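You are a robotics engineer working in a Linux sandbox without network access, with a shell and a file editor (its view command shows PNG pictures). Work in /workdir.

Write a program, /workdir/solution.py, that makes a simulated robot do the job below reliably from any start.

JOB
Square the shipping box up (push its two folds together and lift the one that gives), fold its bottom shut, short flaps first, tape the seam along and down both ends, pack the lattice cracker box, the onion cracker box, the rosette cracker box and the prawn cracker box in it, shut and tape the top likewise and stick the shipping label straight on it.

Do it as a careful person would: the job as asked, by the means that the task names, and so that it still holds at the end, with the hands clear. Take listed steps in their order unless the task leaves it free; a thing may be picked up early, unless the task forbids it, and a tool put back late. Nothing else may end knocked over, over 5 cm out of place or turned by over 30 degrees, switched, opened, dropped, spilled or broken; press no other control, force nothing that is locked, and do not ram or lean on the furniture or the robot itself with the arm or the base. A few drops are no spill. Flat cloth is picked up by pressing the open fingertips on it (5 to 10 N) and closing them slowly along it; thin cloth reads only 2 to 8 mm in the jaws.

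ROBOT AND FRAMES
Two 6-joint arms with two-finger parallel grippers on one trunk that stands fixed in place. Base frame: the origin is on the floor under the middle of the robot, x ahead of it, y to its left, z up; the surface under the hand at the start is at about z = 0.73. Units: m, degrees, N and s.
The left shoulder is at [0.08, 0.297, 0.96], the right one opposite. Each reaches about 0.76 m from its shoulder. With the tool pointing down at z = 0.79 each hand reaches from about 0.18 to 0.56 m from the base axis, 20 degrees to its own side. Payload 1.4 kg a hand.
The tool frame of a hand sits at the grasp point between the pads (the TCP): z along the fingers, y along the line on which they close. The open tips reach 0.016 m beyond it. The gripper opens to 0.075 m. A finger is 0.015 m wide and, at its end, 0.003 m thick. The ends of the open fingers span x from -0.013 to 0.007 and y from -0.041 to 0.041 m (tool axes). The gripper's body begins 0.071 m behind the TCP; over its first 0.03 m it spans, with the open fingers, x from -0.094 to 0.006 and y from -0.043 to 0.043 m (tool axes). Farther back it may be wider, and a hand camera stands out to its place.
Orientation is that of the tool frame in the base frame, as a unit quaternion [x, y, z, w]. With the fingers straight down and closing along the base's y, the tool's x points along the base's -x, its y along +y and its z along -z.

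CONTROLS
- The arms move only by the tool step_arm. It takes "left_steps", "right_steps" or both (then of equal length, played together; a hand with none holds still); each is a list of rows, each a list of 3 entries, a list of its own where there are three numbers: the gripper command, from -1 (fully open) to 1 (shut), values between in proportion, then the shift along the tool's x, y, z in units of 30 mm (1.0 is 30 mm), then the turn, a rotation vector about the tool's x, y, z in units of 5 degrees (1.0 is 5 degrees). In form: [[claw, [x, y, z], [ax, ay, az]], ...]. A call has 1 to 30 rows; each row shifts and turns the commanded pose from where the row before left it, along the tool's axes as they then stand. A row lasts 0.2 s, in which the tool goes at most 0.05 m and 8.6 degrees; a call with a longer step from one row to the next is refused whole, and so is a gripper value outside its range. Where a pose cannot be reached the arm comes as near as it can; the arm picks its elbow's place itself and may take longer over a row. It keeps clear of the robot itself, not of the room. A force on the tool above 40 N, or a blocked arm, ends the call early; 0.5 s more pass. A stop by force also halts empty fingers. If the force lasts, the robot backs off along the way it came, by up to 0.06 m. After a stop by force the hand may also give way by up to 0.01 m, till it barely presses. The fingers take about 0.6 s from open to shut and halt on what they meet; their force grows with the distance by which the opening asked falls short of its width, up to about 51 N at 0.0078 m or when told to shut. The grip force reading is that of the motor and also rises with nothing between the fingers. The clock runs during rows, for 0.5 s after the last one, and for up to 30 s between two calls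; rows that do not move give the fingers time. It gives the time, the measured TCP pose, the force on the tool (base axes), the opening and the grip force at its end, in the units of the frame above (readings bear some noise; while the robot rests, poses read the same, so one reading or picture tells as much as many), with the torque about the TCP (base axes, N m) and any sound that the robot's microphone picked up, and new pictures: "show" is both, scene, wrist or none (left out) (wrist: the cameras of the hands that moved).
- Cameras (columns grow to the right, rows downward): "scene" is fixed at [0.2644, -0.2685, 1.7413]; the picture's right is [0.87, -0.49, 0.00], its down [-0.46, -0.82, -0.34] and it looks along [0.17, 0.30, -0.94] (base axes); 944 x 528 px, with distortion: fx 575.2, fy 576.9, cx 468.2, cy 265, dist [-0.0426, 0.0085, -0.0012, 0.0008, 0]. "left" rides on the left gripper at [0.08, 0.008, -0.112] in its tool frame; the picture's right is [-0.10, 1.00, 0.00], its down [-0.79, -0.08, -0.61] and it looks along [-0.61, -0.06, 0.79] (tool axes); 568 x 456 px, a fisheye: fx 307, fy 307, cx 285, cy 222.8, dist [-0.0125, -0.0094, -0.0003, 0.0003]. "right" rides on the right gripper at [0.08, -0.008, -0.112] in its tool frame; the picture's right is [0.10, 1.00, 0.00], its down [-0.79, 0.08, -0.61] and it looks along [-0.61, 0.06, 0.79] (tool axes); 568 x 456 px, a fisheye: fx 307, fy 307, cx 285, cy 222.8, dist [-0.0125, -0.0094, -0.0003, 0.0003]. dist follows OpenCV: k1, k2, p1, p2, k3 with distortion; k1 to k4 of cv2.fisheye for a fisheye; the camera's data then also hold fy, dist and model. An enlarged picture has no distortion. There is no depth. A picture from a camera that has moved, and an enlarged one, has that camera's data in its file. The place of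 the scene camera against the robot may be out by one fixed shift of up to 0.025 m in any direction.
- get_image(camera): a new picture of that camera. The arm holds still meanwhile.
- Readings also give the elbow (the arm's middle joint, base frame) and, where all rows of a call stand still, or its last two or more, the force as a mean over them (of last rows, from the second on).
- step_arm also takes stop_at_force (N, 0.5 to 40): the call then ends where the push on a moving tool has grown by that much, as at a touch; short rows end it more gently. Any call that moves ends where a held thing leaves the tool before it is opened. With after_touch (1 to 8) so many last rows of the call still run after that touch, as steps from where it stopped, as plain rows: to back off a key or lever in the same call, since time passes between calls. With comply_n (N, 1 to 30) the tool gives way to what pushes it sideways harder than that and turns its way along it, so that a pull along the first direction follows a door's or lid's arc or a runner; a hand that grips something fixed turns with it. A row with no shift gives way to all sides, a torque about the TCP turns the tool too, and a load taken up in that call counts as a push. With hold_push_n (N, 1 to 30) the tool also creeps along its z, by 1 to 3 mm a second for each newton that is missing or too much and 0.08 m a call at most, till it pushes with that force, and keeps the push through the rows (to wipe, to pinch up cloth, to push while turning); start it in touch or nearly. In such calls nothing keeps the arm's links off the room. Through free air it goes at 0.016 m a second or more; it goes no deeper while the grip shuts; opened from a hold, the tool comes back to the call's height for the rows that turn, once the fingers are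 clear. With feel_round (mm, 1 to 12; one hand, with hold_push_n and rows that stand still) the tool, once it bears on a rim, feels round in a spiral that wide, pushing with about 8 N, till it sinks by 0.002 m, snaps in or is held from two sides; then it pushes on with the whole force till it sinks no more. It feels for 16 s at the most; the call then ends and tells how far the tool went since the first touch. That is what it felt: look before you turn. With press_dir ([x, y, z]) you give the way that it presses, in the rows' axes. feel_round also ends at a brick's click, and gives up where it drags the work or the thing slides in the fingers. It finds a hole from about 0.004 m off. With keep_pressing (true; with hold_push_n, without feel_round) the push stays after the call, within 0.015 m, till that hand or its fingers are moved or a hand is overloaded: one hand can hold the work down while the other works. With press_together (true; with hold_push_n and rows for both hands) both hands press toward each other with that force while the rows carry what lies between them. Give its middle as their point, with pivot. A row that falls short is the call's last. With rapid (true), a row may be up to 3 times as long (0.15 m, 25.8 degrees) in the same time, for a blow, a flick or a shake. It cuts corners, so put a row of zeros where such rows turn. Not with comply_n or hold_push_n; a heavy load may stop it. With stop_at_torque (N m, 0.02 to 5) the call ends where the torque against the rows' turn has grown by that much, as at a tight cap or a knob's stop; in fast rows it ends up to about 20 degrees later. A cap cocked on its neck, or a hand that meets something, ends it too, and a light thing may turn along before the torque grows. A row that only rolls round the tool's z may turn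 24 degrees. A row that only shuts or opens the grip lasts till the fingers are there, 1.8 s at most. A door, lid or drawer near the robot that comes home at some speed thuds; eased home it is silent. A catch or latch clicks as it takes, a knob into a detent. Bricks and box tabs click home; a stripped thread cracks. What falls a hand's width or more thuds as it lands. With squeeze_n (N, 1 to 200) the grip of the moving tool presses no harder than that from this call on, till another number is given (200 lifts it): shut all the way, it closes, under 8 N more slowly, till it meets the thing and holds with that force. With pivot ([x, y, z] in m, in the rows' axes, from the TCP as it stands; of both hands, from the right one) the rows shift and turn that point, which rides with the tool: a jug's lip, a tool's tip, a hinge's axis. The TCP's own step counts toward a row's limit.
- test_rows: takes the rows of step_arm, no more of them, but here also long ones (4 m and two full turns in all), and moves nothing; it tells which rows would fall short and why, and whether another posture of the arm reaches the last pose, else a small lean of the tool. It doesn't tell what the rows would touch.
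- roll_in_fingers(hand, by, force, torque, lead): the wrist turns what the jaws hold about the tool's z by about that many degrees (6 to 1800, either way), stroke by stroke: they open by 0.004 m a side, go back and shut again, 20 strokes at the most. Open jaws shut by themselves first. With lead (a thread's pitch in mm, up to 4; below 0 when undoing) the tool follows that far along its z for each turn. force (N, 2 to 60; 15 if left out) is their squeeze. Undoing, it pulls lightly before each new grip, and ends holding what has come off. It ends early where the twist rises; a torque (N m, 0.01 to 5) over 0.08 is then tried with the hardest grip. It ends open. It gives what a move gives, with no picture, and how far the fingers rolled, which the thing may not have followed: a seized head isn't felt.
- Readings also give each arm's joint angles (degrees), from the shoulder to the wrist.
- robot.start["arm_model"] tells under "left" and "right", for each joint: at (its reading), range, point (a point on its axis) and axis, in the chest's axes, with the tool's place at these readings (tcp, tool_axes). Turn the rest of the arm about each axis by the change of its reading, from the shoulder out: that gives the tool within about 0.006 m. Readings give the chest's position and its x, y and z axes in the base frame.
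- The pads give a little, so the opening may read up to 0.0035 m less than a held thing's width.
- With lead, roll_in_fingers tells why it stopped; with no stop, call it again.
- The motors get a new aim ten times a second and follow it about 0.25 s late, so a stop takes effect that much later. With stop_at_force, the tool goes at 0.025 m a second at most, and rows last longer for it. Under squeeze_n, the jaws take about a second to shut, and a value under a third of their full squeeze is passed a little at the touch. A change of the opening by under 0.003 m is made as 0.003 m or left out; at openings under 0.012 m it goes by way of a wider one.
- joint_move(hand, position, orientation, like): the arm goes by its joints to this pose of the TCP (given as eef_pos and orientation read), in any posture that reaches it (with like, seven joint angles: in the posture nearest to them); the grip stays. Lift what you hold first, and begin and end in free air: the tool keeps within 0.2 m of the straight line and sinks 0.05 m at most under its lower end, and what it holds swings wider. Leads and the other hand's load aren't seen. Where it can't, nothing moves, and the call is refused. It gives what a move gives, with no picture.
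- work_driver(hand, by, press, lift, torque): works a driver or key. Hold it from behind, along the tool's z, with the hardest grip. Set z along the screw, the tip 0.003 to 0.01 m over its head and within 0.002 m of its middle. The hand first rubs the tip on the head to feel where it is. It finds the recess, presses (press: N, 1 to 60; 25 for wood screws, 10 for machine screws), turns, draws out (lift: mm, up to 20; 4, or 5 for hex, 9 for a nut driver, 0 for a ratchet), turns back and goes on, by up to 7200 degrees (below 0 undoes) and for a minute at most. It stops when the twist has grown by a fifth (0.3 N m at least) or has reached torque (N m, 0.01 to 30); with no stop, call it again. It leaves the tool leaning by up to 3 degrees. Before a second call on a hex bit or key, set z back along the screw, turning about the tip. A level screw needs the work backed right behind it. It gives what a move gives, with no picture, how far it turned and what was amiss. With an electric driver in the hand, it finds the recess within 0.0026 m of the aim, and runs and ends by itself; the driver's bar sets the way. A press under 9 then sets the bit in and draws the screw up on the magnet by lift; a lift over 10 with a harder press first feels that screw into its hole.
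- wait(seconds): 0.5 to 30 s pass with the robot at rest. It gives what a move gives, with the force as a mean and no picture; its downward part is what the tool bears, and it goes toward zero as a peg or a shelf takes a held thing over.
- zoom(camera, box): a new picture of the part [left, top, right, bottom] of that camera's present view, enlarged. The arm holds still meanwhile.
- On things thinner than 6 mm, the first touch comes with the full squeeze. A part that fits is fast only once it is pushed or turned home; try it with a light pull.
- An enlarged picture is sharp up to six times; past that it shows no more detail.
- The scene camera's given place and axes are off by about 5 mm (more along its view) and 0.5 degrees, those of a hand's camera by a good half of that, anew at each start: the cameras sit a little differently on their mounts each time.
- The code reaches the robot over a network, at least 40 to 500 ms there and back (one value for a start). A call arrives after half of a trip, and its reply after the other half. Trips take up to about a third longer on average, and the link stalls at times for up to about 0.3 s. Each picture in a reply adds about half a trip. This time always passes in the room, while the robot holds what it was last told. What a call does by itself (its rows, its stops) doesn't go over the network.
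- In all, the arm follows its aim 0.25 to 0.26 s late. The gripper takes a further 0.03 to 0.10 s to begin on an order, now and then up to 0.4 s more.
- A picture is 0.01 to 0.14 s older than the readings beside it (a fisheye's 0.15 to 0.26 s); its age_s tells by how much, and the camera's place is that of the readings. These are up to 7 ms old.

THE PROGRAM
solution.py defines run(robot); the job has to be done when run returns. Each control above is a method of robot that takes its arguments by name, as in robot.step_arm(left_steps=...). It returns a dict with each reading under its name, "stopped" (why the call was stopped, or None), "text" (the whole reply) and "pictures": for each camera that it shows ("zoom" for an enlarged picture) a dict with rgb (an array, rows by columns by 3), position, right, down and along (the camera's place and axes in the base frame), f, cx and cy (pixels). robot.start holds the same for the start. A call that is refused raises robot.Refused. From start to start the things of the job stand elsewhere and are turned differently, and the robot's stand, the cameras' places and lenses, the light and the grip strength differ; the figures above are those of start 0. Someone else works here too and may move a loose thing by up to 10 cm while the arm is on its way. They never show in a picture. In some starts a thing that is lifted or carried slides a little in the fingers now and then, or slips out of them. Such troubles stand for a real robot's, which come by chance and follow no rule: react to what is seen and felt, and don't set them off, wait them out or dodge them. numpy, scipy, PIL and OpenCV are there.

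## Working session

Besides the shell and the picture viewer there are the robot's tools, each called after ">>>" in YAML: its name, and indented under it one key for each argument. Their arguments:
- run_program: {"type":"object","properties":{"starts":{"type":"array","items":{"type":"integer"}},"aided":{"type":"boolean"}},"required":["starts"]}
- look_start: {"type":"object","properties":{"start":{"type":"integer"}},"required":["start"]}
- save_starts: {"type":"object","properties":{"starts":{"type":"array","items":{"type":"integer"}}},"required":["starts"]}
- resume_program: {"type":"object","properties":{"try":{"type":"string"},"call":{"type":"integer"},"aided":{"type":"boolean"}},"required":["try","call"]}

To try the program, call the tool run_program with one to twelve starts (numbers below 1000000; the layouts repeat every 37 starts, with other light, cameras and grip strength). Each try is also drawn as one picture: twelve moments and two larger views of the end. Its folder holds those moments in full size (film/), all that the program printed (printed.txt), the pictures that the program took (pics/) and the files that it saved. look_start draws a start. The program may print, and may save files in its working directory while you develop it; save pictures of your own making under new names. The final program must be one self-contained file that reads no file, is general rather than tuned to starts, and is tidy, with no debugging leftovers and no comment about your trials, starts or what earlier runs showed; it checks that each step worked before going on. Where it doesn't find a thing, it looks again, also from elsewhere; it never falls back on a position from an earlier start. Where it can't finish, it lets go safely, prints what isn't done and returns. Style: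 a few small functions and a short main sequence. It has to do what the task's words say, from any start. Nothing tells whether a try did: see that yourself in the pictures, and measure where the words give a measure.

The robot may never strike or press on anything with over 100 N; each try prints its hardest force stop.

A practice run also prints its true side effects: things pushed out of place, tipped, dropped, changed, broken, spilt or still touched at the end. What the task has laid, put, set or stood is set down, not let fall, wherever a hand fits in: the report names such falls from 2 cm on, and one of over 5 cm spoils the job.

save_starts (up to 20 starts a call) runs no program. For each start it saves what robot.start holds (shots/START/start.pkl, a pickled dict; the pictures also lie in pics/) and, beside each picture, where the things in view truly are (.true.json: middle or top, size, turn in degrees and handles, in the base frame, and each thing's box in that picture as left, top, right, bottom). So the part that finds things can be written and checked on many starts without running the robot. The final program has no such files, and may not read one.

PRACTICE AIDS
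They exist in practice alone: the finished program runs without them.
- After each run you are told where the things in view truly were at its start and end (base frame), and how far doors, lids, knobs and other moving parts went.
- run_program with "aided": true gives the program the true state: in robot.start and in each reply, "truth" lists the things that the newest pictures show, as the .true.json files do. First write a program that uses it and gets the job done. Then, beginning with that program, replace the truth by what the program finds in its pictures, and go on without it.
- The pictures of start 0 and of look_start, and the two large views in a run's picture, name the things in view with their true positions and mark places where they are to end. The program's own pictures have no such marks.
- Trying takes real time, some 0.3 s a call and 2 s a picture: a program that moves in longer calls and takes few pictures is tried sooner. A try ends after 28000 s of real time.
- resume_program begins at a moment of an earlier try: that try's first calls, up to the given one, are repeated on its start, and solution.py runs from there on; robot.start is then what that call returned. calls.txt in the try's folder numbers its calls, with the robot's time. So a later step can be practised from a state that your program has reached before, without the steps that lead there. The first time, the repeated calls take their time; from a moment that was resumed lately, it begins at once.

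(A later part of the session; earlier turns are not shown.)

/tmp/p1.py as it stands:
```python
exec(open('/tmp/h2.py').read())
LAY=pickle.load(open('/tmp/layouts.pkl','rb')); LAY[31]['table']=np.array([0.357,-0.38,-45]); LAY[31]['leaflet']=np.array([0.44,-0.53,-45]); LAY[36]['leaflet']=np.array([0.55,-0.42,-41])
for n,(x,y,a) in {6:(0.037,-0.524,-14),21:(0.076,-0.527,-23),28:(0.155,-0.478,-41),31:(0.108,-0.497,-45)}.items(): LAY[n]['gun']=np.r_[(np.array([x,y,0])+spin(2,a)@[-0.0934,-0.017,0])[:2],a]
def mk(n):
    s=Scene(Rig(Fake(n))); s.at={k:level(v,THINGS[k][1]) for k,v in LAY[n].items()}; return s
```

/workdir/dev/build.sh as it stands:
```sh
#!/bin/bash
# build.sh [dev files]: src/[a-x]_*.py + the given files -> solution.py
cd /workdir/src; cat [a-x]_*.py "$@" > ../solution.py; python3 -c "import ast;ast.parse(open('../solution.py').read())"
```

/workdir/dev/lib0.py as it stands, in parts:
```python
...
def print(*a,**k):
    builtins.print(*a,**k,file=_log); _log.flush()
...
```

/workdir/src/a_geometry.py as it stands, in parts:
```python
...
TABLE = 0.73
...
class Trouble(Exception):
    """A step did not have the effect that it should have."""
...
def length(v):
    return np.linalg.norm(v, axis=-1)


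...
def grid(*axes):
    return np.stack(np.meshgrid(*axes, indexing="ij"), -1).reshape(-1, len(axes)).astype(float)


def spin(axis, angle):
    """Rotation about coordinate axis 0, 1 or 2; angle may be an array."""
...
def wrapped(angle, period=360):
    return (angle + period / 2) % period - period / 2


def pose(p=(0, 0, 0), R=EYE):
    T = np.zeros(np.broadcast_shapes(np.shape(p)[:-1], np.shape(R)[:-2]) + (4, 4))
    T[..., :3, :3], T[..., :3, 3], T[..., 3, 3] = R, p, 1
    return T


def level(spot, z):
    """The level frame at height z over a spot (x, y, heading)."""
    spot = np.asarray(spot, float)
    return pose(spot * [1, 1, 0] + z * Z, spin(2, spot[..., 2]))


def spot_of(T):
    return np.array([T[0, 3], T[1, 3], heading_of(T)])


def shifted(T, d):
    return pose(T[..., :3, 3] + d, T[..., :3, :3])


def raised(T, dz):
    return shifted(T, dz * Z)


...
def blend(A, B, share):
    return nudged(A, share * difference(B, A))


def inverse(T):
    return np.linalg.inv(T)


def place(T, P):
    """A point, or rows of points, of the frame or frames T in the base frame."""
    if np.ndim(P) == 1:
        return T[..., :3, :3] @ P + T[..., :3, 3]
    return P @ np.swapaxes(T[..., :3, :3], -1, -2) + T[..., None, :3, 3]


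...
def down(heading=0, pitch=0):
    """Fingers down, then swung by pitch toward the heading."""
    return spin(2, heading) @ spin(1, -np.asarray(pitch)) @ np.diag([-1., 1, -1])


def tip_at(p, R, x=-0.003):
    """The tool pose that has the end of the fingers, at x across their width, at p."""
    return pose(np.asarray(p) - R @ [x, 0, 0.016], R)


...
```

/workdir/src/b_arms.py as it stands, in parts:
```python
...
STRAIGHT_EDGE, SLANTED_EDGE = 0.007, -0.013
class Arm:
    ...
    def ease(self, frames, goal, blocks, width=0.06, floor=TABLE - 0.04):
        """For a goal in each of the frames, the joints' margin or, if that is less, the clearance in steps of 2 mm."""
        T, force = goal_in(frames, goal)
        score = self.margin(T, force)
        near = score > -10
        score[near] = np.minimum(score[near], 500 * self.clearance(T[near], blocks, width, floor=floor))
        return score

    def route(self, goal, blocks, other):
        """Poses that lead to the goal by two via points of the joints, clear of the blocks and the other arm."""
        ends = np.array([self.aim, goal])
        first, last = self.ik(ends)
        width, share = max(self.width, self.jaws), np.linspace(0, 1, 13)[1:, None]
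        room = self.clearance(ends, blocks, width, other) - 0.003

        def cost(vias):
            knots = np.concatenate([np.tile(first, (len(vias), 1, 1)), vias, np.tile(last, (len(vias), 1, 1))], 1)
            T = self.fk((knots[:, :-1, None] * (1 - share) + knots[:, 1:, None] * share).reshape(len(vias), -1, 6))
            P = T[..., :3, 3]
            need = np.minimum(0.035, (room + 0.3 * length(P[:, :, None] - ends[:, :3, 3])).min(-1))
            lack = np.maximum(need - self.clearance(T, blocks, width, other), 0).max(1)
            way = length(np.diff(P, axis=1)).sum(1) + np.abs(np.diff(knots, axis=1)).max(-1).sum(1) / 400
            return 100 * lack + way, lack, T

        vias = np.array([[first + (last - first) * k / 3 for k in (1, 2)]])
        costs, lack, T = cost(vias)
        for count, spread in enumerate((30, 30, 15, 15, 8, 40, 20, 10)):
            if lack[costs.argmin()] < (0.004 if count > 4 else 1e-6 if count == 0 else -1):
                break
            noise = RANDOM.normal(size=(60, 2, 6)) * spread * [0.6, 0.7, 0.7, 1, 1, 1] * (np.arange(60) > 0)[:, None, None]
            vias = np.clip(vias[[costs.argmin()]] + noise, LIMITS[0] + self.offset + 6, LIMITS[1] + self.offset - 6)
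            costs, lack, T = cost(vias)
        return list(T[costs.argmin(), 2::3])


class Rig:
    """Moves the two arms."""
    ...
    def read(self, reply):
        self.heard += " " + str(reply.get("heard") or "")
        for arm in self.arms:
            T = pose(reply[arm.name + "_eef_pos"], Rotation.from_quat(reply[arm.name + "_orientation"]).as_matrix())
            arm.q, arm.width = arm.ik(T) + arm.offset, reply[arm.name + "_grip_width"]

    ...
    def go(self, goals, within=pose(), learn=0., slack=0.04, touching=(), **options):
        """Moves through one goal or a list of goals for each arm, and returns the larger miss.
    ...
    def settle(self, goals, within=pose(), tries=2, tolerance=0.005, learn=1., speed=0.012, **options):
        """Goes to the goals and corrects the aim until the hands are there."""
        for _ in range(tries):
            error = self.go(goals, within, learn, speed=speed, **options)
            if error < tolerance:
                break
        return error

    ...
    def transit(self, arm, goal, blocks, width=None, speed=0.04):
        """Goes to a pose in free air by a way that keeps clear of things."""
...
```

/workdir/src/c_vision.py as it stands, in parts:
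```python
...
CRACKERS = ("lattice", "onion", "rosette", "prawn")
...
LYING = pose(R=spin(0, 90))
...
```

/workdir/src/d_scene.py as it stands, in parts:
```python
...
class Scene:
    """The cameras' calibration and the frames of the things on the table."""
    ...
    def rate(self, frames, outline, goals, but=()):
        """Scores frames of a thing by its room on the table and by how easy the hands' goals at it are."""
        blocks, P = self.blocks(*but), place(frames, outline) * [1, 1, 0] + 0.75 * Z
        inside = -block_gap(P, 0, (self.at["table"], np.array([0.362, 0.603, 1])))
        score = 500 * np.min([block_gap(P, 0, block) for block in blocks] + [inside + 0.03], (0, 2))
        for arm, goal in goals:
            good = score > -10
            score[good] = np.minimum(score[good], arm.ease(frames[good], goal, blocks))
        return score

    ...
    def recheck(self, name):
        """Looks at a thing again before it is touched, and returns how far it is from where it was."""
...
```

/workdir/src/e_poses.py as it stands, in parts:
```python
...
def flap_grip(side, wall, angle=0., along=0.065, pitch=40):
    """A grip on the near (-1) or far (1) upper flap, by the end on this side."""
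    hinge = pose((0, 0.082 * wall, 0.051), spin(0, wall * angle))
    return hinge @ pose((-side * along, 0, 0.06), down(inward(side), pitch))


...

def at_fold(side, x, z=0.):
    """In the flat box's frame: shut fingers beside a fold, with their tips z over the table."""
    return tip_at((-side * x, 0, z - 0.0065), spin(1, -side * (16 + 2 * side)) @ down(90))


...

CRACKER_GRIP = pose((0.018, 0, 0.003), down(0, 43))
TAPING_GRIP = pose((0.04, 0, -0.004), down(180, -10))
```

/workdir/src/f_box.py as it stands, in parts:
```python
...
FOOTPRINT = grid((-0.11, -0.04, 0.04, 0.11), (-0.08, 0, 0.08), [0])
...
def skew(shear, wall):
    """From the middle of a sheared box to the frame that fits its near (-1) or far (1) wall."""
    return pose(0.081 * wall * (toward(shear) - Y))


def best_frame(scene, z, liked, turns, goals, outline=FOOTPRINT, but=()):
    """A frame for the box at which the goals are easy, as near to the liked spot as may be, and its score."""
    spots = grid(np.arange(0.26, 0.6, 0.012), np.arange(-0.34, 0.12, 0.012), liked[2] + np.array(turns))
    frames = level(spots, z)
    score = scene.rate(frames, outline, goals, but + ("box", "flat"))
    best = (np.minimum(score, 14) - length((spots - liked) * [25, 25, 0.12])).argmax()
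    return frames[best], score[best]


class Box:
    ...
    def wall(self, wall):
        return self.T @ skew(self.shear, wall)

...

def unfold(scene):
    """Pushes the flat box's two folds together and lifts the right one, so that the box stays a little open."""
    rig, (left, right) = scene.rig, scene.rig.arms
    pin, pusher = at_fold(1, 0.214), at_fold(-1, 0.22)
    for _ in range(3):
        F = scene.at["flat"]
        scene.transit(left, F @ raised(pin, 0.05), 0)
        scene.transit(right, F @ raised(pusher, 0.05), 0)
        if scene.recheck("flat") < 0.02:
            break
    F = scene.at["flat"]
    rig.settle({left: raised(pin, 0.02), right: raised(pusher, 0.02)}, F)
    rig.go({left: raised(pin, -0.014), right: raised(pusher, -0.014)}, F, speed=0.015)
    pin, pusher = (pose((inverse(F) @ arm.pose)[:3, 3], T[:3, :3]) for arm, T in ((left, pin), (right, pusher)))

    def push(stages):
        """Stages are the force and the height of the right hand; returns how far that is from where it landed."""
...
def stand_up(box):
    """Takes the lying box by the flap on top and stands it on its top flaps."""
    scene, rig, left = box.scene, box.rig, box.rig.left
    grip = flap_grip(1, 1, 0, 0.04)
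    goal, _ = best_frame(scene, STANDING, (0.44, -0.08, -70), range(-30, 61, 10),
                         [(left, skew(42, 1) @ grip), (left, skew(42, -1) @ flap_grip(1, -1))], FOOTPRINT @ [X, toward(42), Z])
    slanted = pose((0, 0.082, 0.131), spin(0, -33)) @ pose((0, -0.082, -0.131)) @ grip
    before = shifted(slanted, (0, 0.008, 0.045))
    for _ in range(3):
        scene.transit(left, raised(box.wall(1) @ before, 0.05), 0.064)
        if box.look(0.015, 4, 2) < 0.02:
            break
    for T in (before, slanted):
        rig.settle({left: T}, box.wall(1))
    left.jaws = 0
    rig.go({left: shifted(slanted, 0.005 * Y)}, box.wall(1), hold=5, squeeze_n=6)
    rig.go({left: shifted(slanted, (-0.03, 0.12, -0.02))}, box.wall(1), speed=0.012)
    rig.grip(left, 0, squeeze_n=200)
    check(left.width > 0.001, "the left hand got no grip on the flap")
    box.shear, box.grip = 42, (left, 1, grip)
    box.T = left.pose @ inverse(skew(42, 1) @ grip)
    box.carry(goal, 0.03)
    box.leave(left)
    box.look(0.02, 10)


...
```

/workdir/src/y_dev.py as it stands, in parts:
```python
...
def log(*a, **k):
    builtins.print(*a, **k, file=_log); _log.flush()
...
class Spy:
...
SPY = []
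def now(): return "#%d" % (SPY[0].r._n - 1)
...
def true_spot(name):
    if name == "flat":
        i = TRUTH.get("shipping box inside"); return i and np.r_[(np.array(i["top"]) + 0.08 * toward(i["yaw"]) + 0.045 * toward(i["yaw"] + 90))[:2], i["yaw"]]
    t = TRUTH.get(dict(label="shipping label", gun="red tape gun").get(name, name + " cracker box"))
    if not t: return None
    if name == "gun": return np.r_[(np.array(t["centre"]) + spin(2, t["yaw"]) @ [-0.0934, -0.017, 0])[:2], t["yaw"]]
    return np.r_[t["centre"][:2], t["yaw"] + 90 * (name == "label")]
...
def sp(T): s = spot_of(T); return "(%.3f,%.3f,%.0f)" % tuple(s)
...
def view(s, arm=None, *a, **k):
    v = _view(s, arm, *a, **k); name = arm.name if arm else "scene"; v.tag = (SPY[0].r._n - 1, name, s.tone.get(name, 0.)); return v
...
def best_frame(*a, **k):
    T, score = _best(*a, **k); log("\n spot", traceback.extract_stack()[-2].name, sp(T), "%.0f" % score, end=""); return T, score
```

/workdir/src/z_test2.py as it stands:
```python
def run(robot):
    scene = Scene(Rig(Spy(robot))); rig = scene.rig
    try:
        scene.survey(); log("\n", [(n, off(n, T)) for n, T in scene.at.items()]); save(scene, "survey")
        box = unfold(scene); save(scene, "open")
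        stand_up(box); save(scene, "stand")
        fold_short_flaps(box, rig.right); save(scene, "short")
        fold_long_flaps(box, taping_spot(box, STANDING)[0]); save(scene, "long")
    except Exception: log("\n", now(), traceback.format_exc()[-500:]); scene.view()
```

```bash
cd /workdir; cat > src/z_test3.py <<'E'
def run(robot):
    scene = Scene(Rig(Spy(robot))); rig = scene.rig; left, right = rig.arms
    def F():
        scene.view(); return level(true_spot("flat"), 0.7365)
    try:
        B = F(); log(sp(B)); blocks = [(pose((0.5, 0, TABLE)), np.array([1, 1, 0.04]))]
        G = {}
        for arm in rig.arms:
            p = place(B, (-0.13 * arm.side, 0, 0.004)); d = p - arm.axis; az = np.degrees(np.arctan2(d[1], d[0]))
            G[arm] = inverse(B) @ tip_at(p, down(az, np.interp(length(d[:2]), (0.3, 0.6), (5, 35))), STRAIGHT_EDGE)
            rig.transit(arm, raised(B @ G[arm], 0.05), blocks, 0.04)
        rig.settle({a: raised(G[a], 0.015) for a in G}, B)
        for f, to in ((5, (0.06, 0, 0)), (5, (0, 0, 20)), (8, (-0.05, 0.03, -30))):
            rig.go({a: (G[a], -f * Z) for a in G}, B, 0.5, touching=rig.arms, speed=0.01); C = level(spot_of(B) + to, 0.7365); log("goal", sp(C))
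            for k in (0.33, 0.67, 1, 1):
                e = rig.go({a: (G[a], -f * Z) for a in G}, blend(B, C, k), 0.7, touching=rig.arms, speed=0.01)
                T = F(); log(" ", k, "%.3f" % e, sp(T), [((inverse(T) @ a.pose - G[a])[:3, 3] * 1000).round() for a in G], robot_forces())
            B = C
        rig.go({a: raised(G[a], 0.05) for a in G}, B)
    except Exception: log("\n", now(), traceback.format_exc()[-500:]); scene.view()
def robot_forces(): return [np.round(SPY[0].last[h + "_contact_force"]) for h in ("left", "right")]
E
dev/build.sh y_dev.py z_test3.py
```

```text
(no output)
```

>>> run_program:
  starts: [0,19]
  aided: true

```text
start 0: the program ran to its end; ended at 42 s after 34 calls; force stops 0; side effects: none; picture: runs/086_start0/film.png
truly, at the start (base frame, m): shipping box middle [0.4, -0.038, 0.732], turned -90.0 degrees; lattice cracker box middle [0.329, 0.128, 0.749], turned 60.0 degrees; shipping box inside top [0.355, -0.038, 0.813], turned -90.0 degrees; onion cracker box middle [0.285, 0.36, 0.749], turned -170.0 degrees; rosette cracker box middle [0.394, 0.35, 0.749], turned -1.0 degrees; prawn cracker box middle [0.42, 0.261, 0.749], turned 22.0 degrees; shipping label middle [0.525, 0.212, 0.805], turned -90.0 degrees; shipping box left bottom flap middle [0.313, -0.008, 0.738], turned to 0.0 degrees (shut 90.0, open 0.0); shipping box front bottom flap middle [0.309, -0.038, 0.732], turned to 0.0 degrees (shut 90.0, open 0.0); shipping box left wall middle [0.4, -0.008, 0.738], turned to 2.0 degrees (shut 90.0, open 0.0); shipping box back bottom flap middle [0.309, -0.198, 0.741], turned to 0.0 degrees (shut 90.0, open 0.0); shipping box left top flap middle [0.487, -0.008, 0.738], turned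 to 0.0 degrees (shut 90.0, open 0.0); shipping box back wall middle [0.4, -0.198, 0.741], turned to 178.0 degrees (shut 90.0, open 0.0); shipping box front top flap middle [0.491, -0.038, 0.732], turned to 0.0 degrees (shut 90.0, open 0.0); shipping box back top flap middle [0.491, -0.198, 0.741], turned to 0.0 degrees (shut 90.0, open 0.0); label feeder middle [0.551, 0.212, 0.767], turned -90.0 degrees
truly, at the end (base frame, m): shipping box middle [0.427, -0.015, 0.732], turned -97.0 degrees; lattice cracker box middle [0.292, 0.185, 0.749], turned 60.0 degrees; shipping box inside top [0.383, -0.01, 0.813], turned -97.0 degrees; onion cracker box middle [0.285, 0.36, 0.749], turned -170.0 degrees; rosette cracker box middle [0.394, 0.35, 0.749], turned -1.0 degrees; prawn cracker box middle [0.42, 0.261, 0.749], turned 22.0 degrees; shipping label middle [0.525, 0.212, 0.805], turned -90.0 degrees; shipping box left wall middle [0.431, 0.015, 0.738], turned to 2.0 degrees (shut 90.0, open 0.0); shipping box back wall middle [0.408, -0.174, 0.741], turned to 178.0 degrees (shut 90.0, open 0.0); shipping box left bottom flap middle [0.344, 0.025, 0.738], turned to 0.0 degrees (shut 90.0, open 0.0); shipping box back bottom flap middle [0.317, -0.163, 0.741], turned to 0.0 degrees (shut 90.0, open 0.0); shipping box left top flap middle [0.517, 0.004, 0.738], turned to 0.0 degrees (shut 90.0, open 0.0); shipping box front bottom flap middle [0.336, -0.004, 0.732], turned to 0.1 degrees (shut 90.0, open 0.0); shipping box front top flap middle [0.518, -0.026, 0.732], turned to 0.1 degrees (shut 90.0, open 0.0); shipping box back top flap middle [0.499, -0.185, 0.741], turned to 0.0 degrees (shut 90.0, open 0.0); label feeder middle [0.551, 0.212, 0.767], turned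 -90.0 degrees
truly, parts that move: shipping box left bottom flap turns from 90 (shut) to 0 (open) degrees: 0 at the start, 0 to 0 on the way, 0 at the end; shipping box front bottom flap turns from 90 (shut) to 0 (open) degrees: 0 at the start, 0 to 0.1 on the way, 0.1 at the end; shipping box left wall turns from 90 (shut) to 0 (open) degrees: 2 at the start, 2 to 2 on the way, 2 at the end; shipping box back bottom flap turns from 90 (shut) to 0 (open) degrees: 0 at the start, 0 to 0 on the way, 0 at the end; shipping box left top flap turns from 90 (shut) to 0 (open) degrees: 0 at the start, 0 to 0 on the way, 0 at the end; shipping box back wall turns from 90 (shut) to 0 (open) degrees: 178 at the start, 178 to 178 on the way, 178 at the end; shipping box front top flap turns from 90 (shut) to 0 (open) degrees: 0 at the start, 0 to 0.1 on the way, 0.1 at the end; shipping box back top flap turns from 90 (shut) to 0 (open) degrees: 0 at the start, 0 to 0 on the way, 0 at the end

start 19: the program ran to its end; ended at 45 s after 34 calls; force stops 0; side effects: none; picture: runs/086_start19/film.png
truly, at the start (base frame, m): shipping box middle [0.388, -0.123, 0.732], turned -81.0 degrees; lattice cracker box middle [0.28, 0.081, 0.749], turned 32.0 degrees; shipping box inside top [0.344, -0.13, 0.813], turned -81.0 degrees; onion cracker box middle [0.288, 0.245, 0.749], turned 170.0 degrees; rosette cracker box middle [0.402, 0.075, 0.749], turned 161.0 degrees; prawn cracker box middle [0.385, 0.21, 0.749], turned -86.0 degrees; shipping label middle [0.494, 0.203, 0.805], turned -71.0 degrees; shipping box left bottom flap middle [0.297, -0.106, 0.738], turned to 0.0 degrees (shut 90.0, open 0.0); shipping box front bottom flap middle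 [0.298, -0.137, 0.732], turned to 0.0 degrees (shut 90.0, open 0.0); shipping box left wall middle [0.384, -0.093, 0.738], turned to 2.0 degrees (shut 90.0, open 0.0); shipping box left top flap middle [0.47, -0.08, 0.738], turned to 0.0 degrees (shut 90.0, open 0.0); shipping box front top flap middle [0.478, -0.109, 0.732], turned to 0.0 degrees (shut 90.0, open 0.0); shipping box back bottom flap middle [0.322, -0.295, 0.741], turned to 0.0 degrees (shut 90.0, open 0.0); label feeder middle [0.519, 0.212, 0.767], turned -71.0 degrees; shipping box back wall middle [0.412, -0.281, 0.741], turned to 178.0 degrees (shut 90.0, open 0.0); shipping box back top flap middle [0.503, -0.267, 0.741], turned to 0.0 degrees (shut 90.0, open 0.0)
truly, at the end (base frame, m): shipping box middle [0.41, -0.094, 0.732], turned -85.0 degrees; lattice cracker box middle [0.28, 0.081, 0.749], turned 32.0 degrees; shipping box inside top [0.366, -0.098, 0.813], turned -85.0 degrees; onion cracker box middle [0.288, 0.245, 0.749], turned 170.0 degrees; rosette cracker box middle [0.402, 0.075, 0.749], turned 161.0 degrees; prawn cracker box middle [0.385, 0.21, 0.749], turned -86.0 degrees; shipping label middle [0.494, 0.203, 0.805], turned -71.0 degrees; shipping box left wall middle [0.408, -0.064, 0.738], turned to 2.0 degrees (shut 90.0, open 0.0); shipping box back wall middle [0.423, -0.254, 0.741], turned to 178.0 degrees (shut 90.0, open 0.0); shipping box back bottom flap middle [0.332, -0.261, 0.741], turned to 0.0 degrees (shut 90.0, open 0.0); shipping box left top flap middle [0.495, -0.057, 0.738], turned to 0.0 degrees (shut 90.0, open 0.0); shipping box left bottom flap middle [0.321, -0.071, 0.738], turned to 0.0 degrees (shut 90.0, open 0.0); shipping box front top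 flap middle [0.501, -0.087, 0.732], turned to 0.1 degrees (shut 90.0, open 0.0); shipping box front bottom flap middle [0.319, -0.102, 0.732], turned to 0.1 degrees (shut 90.0, open 0.0); shipping box back top flap middle [0.514, -0.246, 0.741], turned to 0.0 degrees (shut 90.0, open 0.0); red tape gun middle [0.435, -0.476, 0.759], turned -10.0 degrees
truly, parts that move: shipping box left bottom flap turns from 90 (shut) to 0 (open) degrees: 0 at the start, 0 to 0 on the way, 0 at the end; shipping box front bottom flap turns from 90 (shut) to 0 (open) degrees: 0 at the start, 0 to 0.1 on the way, 0.1 at the end; shipping box left wall turns from 90 (shut) to 0 (open) degrees: 2 at the start, 2 to 2 on the way, 2 at the end; shipping box left top flap turns from 90 (shut) to 0 (open) degrees: 0 at the start, 0 to 0 on the way, 0 at the end; shipping box front top flap turns from 90 (shut) to 0 (open) degrees: 0 at the start, 0 to 0.1 on the way, 0.1 at the end; shipping box back bottom flap turns from 90 (shut) to 0 (open) degrees: 0 at the start, 0 to 0 on the way, 0 at the end; shipping box back wall turns from 90 (shut) to 0 (open) degrees: 178 at the start, 178 to 178 on the way, 178 at the end; shipping box back top flap turns from 90 (shut) to 0 (open) degrees: 0 at the start, 0 to 0 on the way, 0 at the end
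```

```bash
cd /workdir; cat runs/086_start*/log.txt
```

```text
(0.400,-0.118,-90)
  SHORT 2 left hand  : row 26 (row 26: the arm would meet the other arm; short by 0.013 m and 4.0 degrees)
goal (0.460,-0.118,-90)
  0.33 0.026 (0.401,-0.118,-90) [array([-5., -6., -3.]), array([ 3., -5.,  0.])] [array([-7.,  4., 11.]), array([-6.,  0., 12.])]
  0.67 0.021 (0.432,-0.121,-92) [array([-5., -6., -3.]), array([ 2., -6., -0.])] [array([-5.,  2.,  9.]), array([-7., -1., 12.])]
  1 0.007 (0.465,-0.123,-91) [array([-5., -6., -3.]), array([ 0., -6.,  0.])] [array([-6.,  4.,  8.]), array([-6., -2.,  9.])]
  1 0.004 (0.469,-0.122,-90) [array([-5., -7., -3.]), array([ 0., -8.,  0.])] [array([-4.,  3.,  8.]), array([-5., -2., 10.])]
goal (0.460,-0.118,-70)
  0.33 0.016 (0.479,-0.122,-86) [array([ -3., -10.,  -2.]), array([-2., -5., -0.])] [array([-1.,  2., 10.]), array([-6., -2., 10.])]
  0.67 0.018 (0.483,-0.121,-79) [array([ -3., -11.,  -2.]), array([-3., -6., -0.])] [array([2., 1., 9.]), array([-5., -3.,  7.])]
  1 0.014 (0.481,-0.117,-72) [array([ -3., -11.,  -2.]), array([-3., -6.,  0.])] [array([4., 1., 7.]), array([-3., -3.,  6.])]
  1 0.012 (0.480,-0.117,-71) [array([ -3., -12.,  -2.]), array([-3., -6.,  0.])] [array([2., 3., 7.]), array([-2., -3.,  5.])]
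goal (0.410,-0.088,-100)
  0.33 0.030 (0.468,-0.113,-71) [array([ -2., -10.,  -3.]), array([ -6., -14.,  -0.])] [array([ 3., -1.,  6.]), array([ 5., -3.,  6.])]
  0.67 0.014 (0.439,-0.104,-82) [array([-3., -6., -3.]), array([ -7., -21.,  -0.])] [array([ 2., -3.,  7.]), array([ 5., -3.,  6.])]
  1 0.006 (0.419,-0.097,-97) [array([-6., -9., -3.]), array([ -7., -20.,   0.])] [array([ 1., -1.,  7.]), array([ 5., -1.,  7.])]
  1 0.005 (0.419,-0.096,-97) [array([-5., -8., -3.]), array([ -6., -20.,   0.])] [array([ 1., -0.,  7.]), array([ 5., -1.,  8.])]
(0.401,-0.202,-81)
  SHORT 2 left hand  : row 21 (row 21: the arm would meet the other arm; short by 0.009 m and 1.0 degrees)
goal (0.461,-0.202,-81)
  0.33 0.026 (0.401,-0.202,-81) [array([-2.,  0.,  2.]), array([-2., -4., -0.])] [array([-4., -0.,  8.]), array([-6., -0., 10.])]
  0.67 0.015 (0.432,-0.204,-83) [array([-3.,  0.,  2.]), array([-2., -0., -1.])] [array([-5.,  3.,  6.]), array([-6., -0., 10.])]
  1 0.002 (0.465,-0.205,-81) [array([-3., -2.,  1.]), array([-3., -5., -1.])] [array([-7.,  3.,  8.]), array([-5.,  0.,  8.])]
  1 0.004 (0.466,-0.206,-81) [array([-4., -1.,  2.]), array([-3., -1., -1.])] [array([-3.,  1.,  5.]), array([-5., -1., 10.])]
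goal (0.461,-0.202,-61)
  0.33 0.015 (0.474,-0.205,-77) [array([-1., -4.,  2.]), array([-3., -1., -1.])] [array([ 2., -1.,  7.]), array([-7., -0.,  9.])]
  0.67 0.016 (0.475,-0.204,-72) [array([-2., -8.,  3.]), array([-3., -0., -1.])] [array([ 2., -0.,  5.]), array([-6., -2.,  8.])]
  1 0.013 (0.473,-0.202,-66) [array([ -2., -10.,   3.]), array([-3., -0., -1.])] [array([3., 0., 6.]), array([-6., -2.,  9.])]
  1 0.007 (0.471,-0.201,-64) [array([-2., -9.,  3.]), array([-3.,  0., -0.])] [array([3., 1., 6.]), array([-5., -1.,  7.])]
goal (0.411,-0.172,-91)
  0.33 0.037 (0.469,-0.199,-61) [array([-6., -8.,  2.]), array([-5., -9., -2.])] [array([ 3., -3.,  5.]), array([ 3., -1.,  8.])]
  0.67 0.023 (0.444,-0.188,-70) [array([-6., -4.,  2.]), array([ -7., -17.,  -2.])] [array([ 2., -5.,  7.]), array([ 4., -1.,  5.])]
  1 0.008 (0.421,-0.178,-84) [array([-5., -2.,  1.]), array([ -8., -22.,  -1.])] [array([-0., -2.,  7.]), array([ 4., -0.,  7.])]
  1 0.006 (0.420,-0.178,-85) [array([-5., -1.,  1.]), array([ -8., -21.,  -1.])] [array([ 1., -4.,  5.]), array([3., 0., 7.])]
```

```bash
cd /workdir
cd /tmp; cat > p6.py <<'E'
exec(open('/tmp/p1.py').read())
def at_fold(side,x,tilt): return tip_at((-side*x,-0.01,-0.0065),spin(0,tilt)@spin(1,-side*(16+2*side))@down(90),STRAIGHT_EDGE)
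OUT=grid(np.linspace(-0.19,0.19,7),np.linspace(-0.13,0.13,5),[0])
for n in range(37):
    s=mk(n); F=s.at['flat']; o=f'{n} {spot_of(F).round(2)}'; L,R=s.rig.arms; G=('gun',)*(n not in(6,21,28,31))
    W=pose((-0.02,0,0))@LYING@skew(2,-1)@skew(22,1)@skew(22,1)
    for tl,c,but in((15,33,()),(15,33,CRACKERS),(28,33,CRACKERS)):
        g=flap_grip(1,1,0,0.05,45); sl=pose((0,0.082,0.131),spin(0,-c))@pose((0,-0.082,-0.131))@g
        goals=[(L,(at_fold(1,0.215,tl),20*X-6*Z)),(R,at_fold(-1,0.22,15)),(R,shifted(at_fold(-1,0.19,15),(-0.13,0,0.16))),(L,W@sl),(L,W@shifted(sl,(0,0.008,0.045))),(L,W@shifted(sl,(-0.03,0.12,-0.02)))]
        sp=grid(np.arange(0.3,0.6,0.012),np.arange(-0.36,0.0,0.012),range(-150,-60,6)); sp=np.vstack([spot_of(F),sp]); sc=s.rate(level(sp,0.7365),OUT,goals,('flat',)+but+G)
        i=(np.minimum(sc,8)-length((sp-spot_of(F))*[10,10,0.03])).argmax(); o+=f' | {sc[0]:.0f} {sp[i].round(2)} {sc[i]:.0f}'
    print(o)
E
python3 p6.py
```

```text
0 [  0.4   -0.12 -90.  ] | -14 [   0.47   -0.14 -108.  ] 8 | -14 [   0.47   -0.14 -108.  ] 8 | -14 [   0.47   -0.16 -108.  ] 10
1 [  0.35  -0.17 -70.  ] | -20 [  0.49  -0.23 -90.  ] 8 | -20 [  0.49  -0.23 -90.  ] 8 | -20 [  0.49  -0.23 -90.  ] 8
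2 [  0.5   -0.17 -90.  ] | -1 [  0.5  -0.2 -78. ] 9 | 5 [  0.5   -0.17 -84.  ] 10 | 10 [  0.5   -0.17 -90.  ] 10
3 [  0.52  -0.13 -70.  ] | -22 [  0.5   -0.18 -78.  ] 9 | -22 [  0.52  -0.11 -72.  ] 8 | -22 [  0.52  -0.11 -72.  ] 8
4 [  0.44  -0.14 -75.  ] | -20 [  0.5   -0.16 -78.  ] 8 | -20 [  0.5   -0.13 -72.  ] 8 | -20 [  0.5   -0.13 -72.  ] 8
5 [  0.49  -0.16 -72.  ] | -10 [  0.52  -0.2  -84.  ] 9 | -10 [  0.52  -0.16 -78.  ] 10 | -10 [  0.52  -0.16 -78.  ] 10
6 [   0.26   -0.28 -164.  ] | -127 [   0.36   -0.01 -132.  ] -3 | -127 [   0.37   -0.02 -132.  ] 4 | -80 [   0.37   -0.02 -132.  ] 4
7 [   0.42   -0.11 -126.  ] | 1 [   0.46   -0.16 -114.  ] 11 | 1 [   0.46   -0.16 -114.  ] 11 | -2 [   0.43   -0.14 -120.  ] 9
8 [  0.53  -0.18 -61.  ] | -66 [  0.53  -0.24 -84.  ] 12 | -66 [  0.5   -0.16 -72.  ] 9 | -66 [  0.5   -0.16 -72.  ] 9
9 [   0.44   -0.25 -108.  ] | -1 [   0.44   -0.18 -108.  ] 1 | -0 [   0.48   -0.14 -102.  ] 8 | -0 [   0.44   -0.24 -114.  ] 11
10 [  0.35  -0.21 -78.  ] | -23 [  0.47  -0.29 -96.  ] 3 | -23 [  0.47  -0.29 -96.  ] 3 | -23 [  0.47  -0.29 -96.  ] 3
11 [  0.45  -0.24 -75.  ] | -15 [  0.5   -0.23 -78.  ] 9 | -15 [  0.5   -0.23 -78.  ] 9 | -15 [  0.5   -0.23 -78.  ] 9
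12 [ 0.51 -0.1   3.  ] | -45 [  0.5   -0.22 -78.  ] 9 | -45 [  0.5   -0.13 -72.  ] 8 | -48 [  0.5   -0.13 -72.  ] 8
13 [  0.5   -0.17 -90.  ] | -7 [  0.5  -0.2 -96. ] 8 | 5 [  0.5   -0.17 -84.  ] 10 | 10 [  0.5   -0.17 -90.  ] 10
14 [  0.48  -0.11 -87.  ] | -4 [  0.5   -0.13 -72.  ] 8 | -4 [  0.49  -0.13 -96.  ] 9 | -4 [  0.49  -0.13 -96.  ] 9
15 [  0.48  -0.08 -88.  ] | -3 [  0.5  -0.1 -90. ] 9 | -3 [  0.5  -0.1 -90. ] 9 | -3 [  0.5   -0.08 -90.  ] 9
16 [   0.41   -0.15 -100.  ] | -23 [  0.49  -0.25 -78.  ] 4 | -23 [  0.49  -0.25 -78.  ] 4 | -23 [   0.41   -0.3  -120.  ] 5
17 [  0.5   -0.17 -90.  ] | -1 [  0.5   -0.23 -78.  ] 9 | 5 [  0.5   -0.17 -84.  ] 10 | 10 [  0.5   -0.17 -90.  ] 10
18 [   0.35   -0.21 -105.  ] | -21 [   0.41   -0.1  -126.  ] 2 | -21 [   0.43   -0.12 -120.  ] 8 | -21 [   0.42   -0.22 -120.  ] 8
19 [  0.4  -0.2 -81. ] | -16 [  0.49  -0.23 -90.  ] 8 | -16 [  0.49  -0.23 -90.  ] 8 | -16 [  0.49  -0.23 -90.  ] 8
20 [  0.45  -0.17 -90.  ] | -11 [  0.49  -0.2  -96.  ] 10 | -11 [  0.49  -0.2  -96.  ] 10 | -11 [  0.49  -0.19 -96.  ] 9
21 [   0.35   -0.31 -133.  ] | -69 [   0.42   -0.18 -114.  ] -2 | -69 [   0.41   -0.12 -126.  ] 7 | -22 [   0.4    -0.26 -126.  ] 9
22 [   0.39   -0.2  -110.  ] | -16 [   0.44   -0.25 -108.  ] 4 | -16 [   0.46   -0.11 -114.  ] 10 | -16 [   0.42   -0.23 -120.  ] 8
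23 [   0.31   -0.26 -135.  ] | -24 [   0.38   -0.13 -126.  ] -4 | -24 [   0.38   -0.08 -132.  ] 4 | -13 [   0.37   -0.24 -132.  ] 6
24 [  0.44  -0.15 -87.  ] | -19 [  0.49  -0.19 -96.  ] 9 | -19 [  0.49  -0.19 -96.  ] 9 | -19 [  0.49  -0.18 -96.  ] 8
25 [  0.48  -0.16 -96.  ] | -0 [  0.5   -0.16 -96.  ] 12 | -0 [  0.5   -0.16 -96.  ] 12 | -0 [  0.5   -0.16 -96.  ] 12
26 [  0.51  -0.15 -98.  ] | -10 [  0.52  -0.2  -96.  ] 9 | -10 [  0.52  -0.2  -96.  ] 9 | -5 [  0.49  -0.19 -96.  ] 9
27 [   0.41   -0.15 -100.  ] | -19 [   0.46   -0.23 -108.  ] 8 | -19 [   0.46   -0.23 -108.  ] 8 | -19 [   0.44   -0.22 -114.  ] 8
28 [   0.4    -0.27 -157.  ] | -198 [   0.46   -0.23 -108.  ] -1 | -198 [   0.44   -0.19 -114.  ] 9 | -146 [   0.41   -0.23 -126.  ] 9
29 [  0.51  -0.2  -88.  ] | 6 [  0.52  -0.2  -84.  ] 11 | 15 [  0.51  -0.2  -88.  ] 15 | 15 [  0.51  -0.2  -88.  ] 15
30 [  0.5  -0.1 -73. ] | 0 [  0.5   -0.13 -72.  ] 8 | 4 [  0.52  -0.1  -72.  ] 10 | 4 [  0.52  -0.1  -72.  ] 10
31 [   0.27   -0.25 -131.  ] | -16 [   0.36   -0.04 -132.  ] -5 | -16 [   0.37   -0.01 -132.  ] 1 | -16 [   0.37   -0.01 -132.  ] 1
32 [  0.45  -0.12 -90.  ] | -12 [  0.49  -0.16 -96.  ] 10 | -12 [  0.49  -0.16 -96.  ] 10 | -12 [  0.49  -0.14 -96.  ] 9
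33 [   0.47   -0.16 -106.  ] | 5 [   0.48   -0.17 -108.  ] 8 | 5 [   0.48   -0.16 -108.  ] 9 | 5 [   0.48   -0.16 -108.  ] 9
34 [   0.4    -0.28 -151.  ] | -179 [   0.44   -0.19 -108.  ] -0 | -179 [   0.44   -0.19 -114.  ] 9 | -126 [   0.4    -0.26 -126.  ] 9
35 [   0.51   -0.17 -124.  ] | -91 [   0.48   -0.25 -102.  ] 8 | -91 [   0.48   -0.25 -102.  ] 8 | -42 [   0.44   -0.23 -114.  ] 8
36 [   0.28   -0.22 -148.  ] | -43 [   0.42   -0.24 -114.  ] 0 | -43 [   0.42   -0.01 -126.  ] 10 | -18 [   0.4    -0.24 -126.  ] 8
```

```bash
cd /workdir; python3 - <<'E'
def sub(f,a,b):
    s=open(f).read(); assert s.count(a)==1,(f,a,s.count(a)); open(f,'w').write(s.replace(a,b))
f='src/e_poses.py'
sub(f,'''def at_fold(side, x, z=0.):
    """In the flat box's frame: shut fingers beside a fold, with their tips z over the table."""
    return tip_at((-side * x, 0, z - 0.0065), spin(1, -side * (16 + 2 * side)) @ down(90))
''','''def at_fold(side, x):
    """In the flat box's frame: shut fingers on the table beside a fold, in two slants to choose from."""
    return tip_at((-side * x, -0.01, -0.0065), spin(0, (15, 28)) @ spin(1, -side * (16 + 2 * side)) @ down(90), STRAIGHT_EDGE)


def pressing(arm, P):
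    """In the base frame: fingertips on points, leaning as their distance from the shoulder asks."""
    d = P - arm.axis
    pitch = np.interp(length(d[..., :2]), (0.3, 0.6, 0.7), (5, 35, 55))
    return tip_at(P, down(np.degrees(np.arctan2(d[..., 1], d[..., 0])), pitch), STRAIGHT_EDGE)
''')
sub(f,'''CRACKER_GRIP =''','''LIFTING_GRIP = flap_grip(1, 1, 0, 0.05, 45)
SCOOP = [shifted(pose((0, 0.082, 0.131), spin(0, -33)) @ pose((0, -0.082, -0.131)) @ LIFTING_GRIP, d)
         for d in ((0, 0.008, 0.032), (0, 0, 0), (0, 0.005, 0), (-0.03, 0.12, -0.03))]
CRACKER_GRIP =''')
f='src/b_arms.py'
sub(f,'''    def route(self''','''    def easiest(self, within, poses, blocks, width=0.06, floor=TABLE - 0.04, cost=0.):
        """The easiest of several poses in a frame, or the first that is easy enough, and its score."""
        score = self.ease(within, poses, blocks, width, floor)
        best = (np.minimum(score, 10) - cost).argmax()
        return poses[best], score[best]

    def route(self''')
f='src/d_scene.py'
sub(f,'''arm.ease(frames[good], goal, blocks))''','''arm.ease(frames[good, None], goal, blocks, 0.04).max(-1))''')
sub(f,'''how easy the hands' goals at it are."""''','''how easy the hands' goals at it are.

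        A goal may hold several poses, of which the easiest counts.
        """''')
f='src/f_box.py'
sub(f,'''def best_frame(scene, z, liked, turns, goals, outline=FOOTPRINT, but=()):''','''def best_frame(scene, z, liked, turns, goals, outline=FOOTPRINT, but=(), enough=14):''')
sub(f,'np.minimum(score, 14)','np.minimum(score, enough)')
sub(f,'''def unfold(scene):''','''FLAT_OUTLINE = grid(np.linspace(-0.19, 0.19, 7), np.linspace(-0.13, 0.13, 5), [0])


def opening_goals(rig):
    opened = pose((-0.02, 0, 0)) @ LYING @ skew(2, -1) @ skew(22, 1) @ skew(22, 1)
    return [(rig.left, (at_fold(1, 0.214), 20 * X - 6 * Z)), (rig.right, at_fold(-1, 0.22)),
            (rig.right, shifted(at_fold(-1, 0.06), 0.16 * Z))] + [(rig.left, opened @ T) for T in SCOOP]


def flat_spot(scene, but=()):
    here = spot_of(scene.at["flat"])
    liked = (*here[:2], np.clip(wrapped(here[2] + 90), -20, 15) - 90)
    return best_frame(scene, 0.7365, liked, range(-42, 43, 6), opening_goals(scene.rig), FLAT_OUTLINE, but, 12)


def next_slide(scene, goal):
    """The best stage on the flat box's way to the goal, and the points at which the hands press on it for that."""
    F, rig, blocks = scene.at["flat"], scene.rig, scene.blocks("flat")
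    way = spot_of(goal) - spot_of(F)
    way[2] = wrapped(way[2])
    steps = np.vstack([way, grid(*[np.arange(-0.12, 0.13, 0.02)] * 2, range(-36, 37, 9))])
    frames = level(spot_of(F) + steps * np.linspace(0, 1, 4)[:, None, None], F[2, 3])
    room = np.array([scene.rate(stage, FLAT_OUTLINE, [], ("flat",)) for stage in frames])
    fine = (room.min(0) > min(2, room[0, 0] - 3)) & (np.abs(steps) < (0.15, 0.15, 40)).all(1)
    points = grid((-0.15, -0.08, 0.08, 0.15), (-0.08, 0, 0.08), [0.004])
    for i in np.argsort(length((steps - way) * [1, 1, 0.003]) + ~fine)[:200]:
        P = place(frames[:, i], points)
        easy = [np.minimum(arm.ease(pose(), pressing(arm, P), blocks, 0.02).min(0), 10) for arm in rig.arms]
        score = np.minimum(easy[0][:, None], easy[1]) * ((P[:, :, None, 1] - P[:, None, :, 1]).min(0) > 0.12)
        if score.max() > 4:
            pair = np.unravel_index((score + 15 * length(points[:, None] - points) * (score > 4)).argmax(), score.shape)
            return frames[1:, i], dict(zip(rig.arms, points[list(pair)]))
    raise Trouble("the flat box cannot be slid to where it can be opened")


def slide_flat(scene):
    """Slides the flat box, under two pressing hands, to where there is room to open it and to lift it."""
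    rig = scene.rig
    goal, best = flat_spot(scene)
    for _ in range(9):
        if scene.rate(scene.at["flat"][None], FLAT_OUTLINE, opening_goals(rig), ("flat",))[0] > min(6, best - 4):
            return
        frames, points = next_slide(scene, goal)

        def hands(F, z=0., force=0.):
            return {arm: (raised(pressing(arm, place(F, point)), z), -force * Z) for arm, point in points.items()}

        for arm, (T, _) in hands(scene.at["flat"], 0.04).items():
            scene.transit(arm, T, 0.02)
        if scene.recheck("flat") > 0.02:
            continue
        rig.go(hands(scene.at["flat"], 0, 5), speed=0.01)
        for F in (*frames, frames[-1]):
            rig.go(hands(F, 0, 5), learn=0.6, touching=rig.arms, speed=0.01)
        rig.go({arm: [arm.pose, raised(arm.pose, 0.06)] for arm in rig.arms}, speed=0.015)
        scene.at["flat"] = frames[-1]
        scene.recheck("flat")


def unfold(scene):''')
sub(f,'''    pin, pusher = at_fold(1, 0.214), at_fold(-1, 0.22)
    for _ in range(3):
        F = scene.at["flat"]
''','''    for _ in range(3):
        slide_flat(scene)
        F = scene.at["flat"]
        pin, pusher = (arm.easiest(F, at_fold(arm.side, 0.217), scene.blocks("flat"), 0)[0] for arm in rig.arms)
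''')
sub(f,'''    grip = flap_grip(1, 1, 0, 0.04)
''','''    grip = LIFTING_GRIP
''')
sub(f,'''    slanted = pose((0, 0.082, 0.131), spin(0, -33)) @ pose((0, -0.082, -0.131)) @ grip
    before = shifted(slanted, (0, 0.008, 0.045))
''','')
sub(f,'box.wall(1) @ before, 0.05)','box.wall(1) @ SCOOP[0], 0.05)')
sub(f,'for T in (before, slanted):','for T in SCOOP[:2]:')
sub(f,'{left: shifted(slanted, 0.005 * Y)}','{left: SCOOP[2]}')
sub(f,'{left: shifted(slanted, (-0.03, 0.12, -0.02))}','{left: SCOOP[3]}')
E
dev/build.sh y_dev.py z_test2.py; cd /tmp; cat > p4.py <<'E'
exec(open('/tmp/p1.py').read())
for n in map(int,sys.argv[1:]):
    s=mk(n); t=time.time()
    if n not in(6,21,28,31): s.at.pop('gun')
    if s.at['table'][0,0]<0.9: [s.at.pop(c) for c in CRACKERS]
    g,best=flat_spot(s); print(n,spot_of(s.at['flat']).round(2),spot_of(g).round(2),round(best),end=': ')
    for k in range(6):
        if s.rate(s.at['flat'][None],FLAT_OUTLINE,opening_goals(s.rig),('flat',))[0]>min(6,best-4): break
        try: fr,pts=next_slide(s,g)
        except Trouble as e: print(e,end=''); break
        s.at['flat']=fr[-1]; print(spot_of(fr[-1]).round(2),[list(map(float,p[:2])) for p in pts.values()],end=' ')
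    print(round(time.time()-t,1))
E
python3 p4.py 0 1 3 10 12 16 35 6 21 28 31 23 36
```

```text
0 [  0.4   -0.12 -90.  ] [  0.49  -0.16 -96.  ] 12: [  0.49  -0.16 -96.  ] [[-0.15, -0.08], [0.15, 0.08]] 2.6
1 [  0.35  -0.17 -70.  ] [  0.5   -0.22 -87.  ] 14: [  0.5   -0.22 -87.  ] [[-0.15, -0.08], [0.15, 0.08]] 2.3
3 [  0.52  -0.13 -70.  ] [  0.51  -0.14 -69.  ] 12: [  0.51  -0.14 -69.  ] [[-0.15, -0.08], [0.15, 0.08]] 1.8
10 [  0.35  -0.21 -78.  ] [  0.46  -0.27 -96.  ] 6: [  0.46  -0.27 -96.  ] [[-0.15, 0.08], [0.15, -0.08]] 2.0
12 [ 0.51 -0.1   3.  ] [  0.51  -0.17 -69.  ] 12: [  0.47  -0.18 -33.  ] [[-0.15, 0.08], [0.15, -0.08]] [  0.51  -0.18 -69.  ] [[-0.15, 0.08], [0.15, -0.08]] 2.4
16 [   0.41   -0.15 -100.  ] [  0.49  -0.28 -82.  ] 6: [  0.49  -0.28 -82.  ] [[-0.15, -0.08], [0.15, 0.08]] 1.7
35 [   0.51   -0.17 -124.  ] [   0.48   -0.24 -104.  ] 13: [   0.48   -0.24 -104.  ] [[-0.15, -0.08], [0.15, 0.08]] 2.2
6 [   0.26   -0.28 -164.  ] [   0.37   -0.03 -134.  ] 3: [   0.28   -0.16 -128.  ] [[-0.15, -0.08], [-0.08, 0.08]] [   0.37   -0.03 -134.  ] [[-0.15, -0.08], [0.08, 0.08]] 1.4
21 [   0.35   -0.31 -133.  ] [   0.42   -0.26 -122.  ] 12: [   0.42   -0.26 -122.  ] [[-0.15, -0.08], [0.15, 0.0]] 1.1
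28 [   0.4    -0.27 -157.  ] [   0.43   -0.24 -116.  ] 12: [   0.44   -0.25 -121.  ] [[-0.15, -0.08], [0.15, 0.08]] [   0.43   -0.24 -116.  ] [[-0.15, -0.08], [0.15, 0.08]] 1.0
31 [   0.27   -0.25 -131.  ] [   0.36   -0.03 -134.  ] -1: [   0.25   -0.15 -131.  ] [[-0.15, -0.08], [-0.08, 0.08]] [   0.29   -0.11 -131.  ] [[-0.15, -0.08], [-0.08, 0.08]] [   0.36   -0.03 -134.  ] [[-0.15, -0.08], [0.08, 0.08]] 1.5
23 [   0.31   -0.26 -135.  ] [   0.36   -0.24 -134.  ] 6: [   0.36   -0.24 -134.  ] [[-0.15, -0.08], [0.15, 0.08]] 1.0
36 [   0.28   -0.22 -148.  ] [   0.42   -0.2  -122.  ] 13: [   0.42   -0.2  -122.  ] [[-0.15, -0.08], [-0.08, 0.08]] 1.2
```

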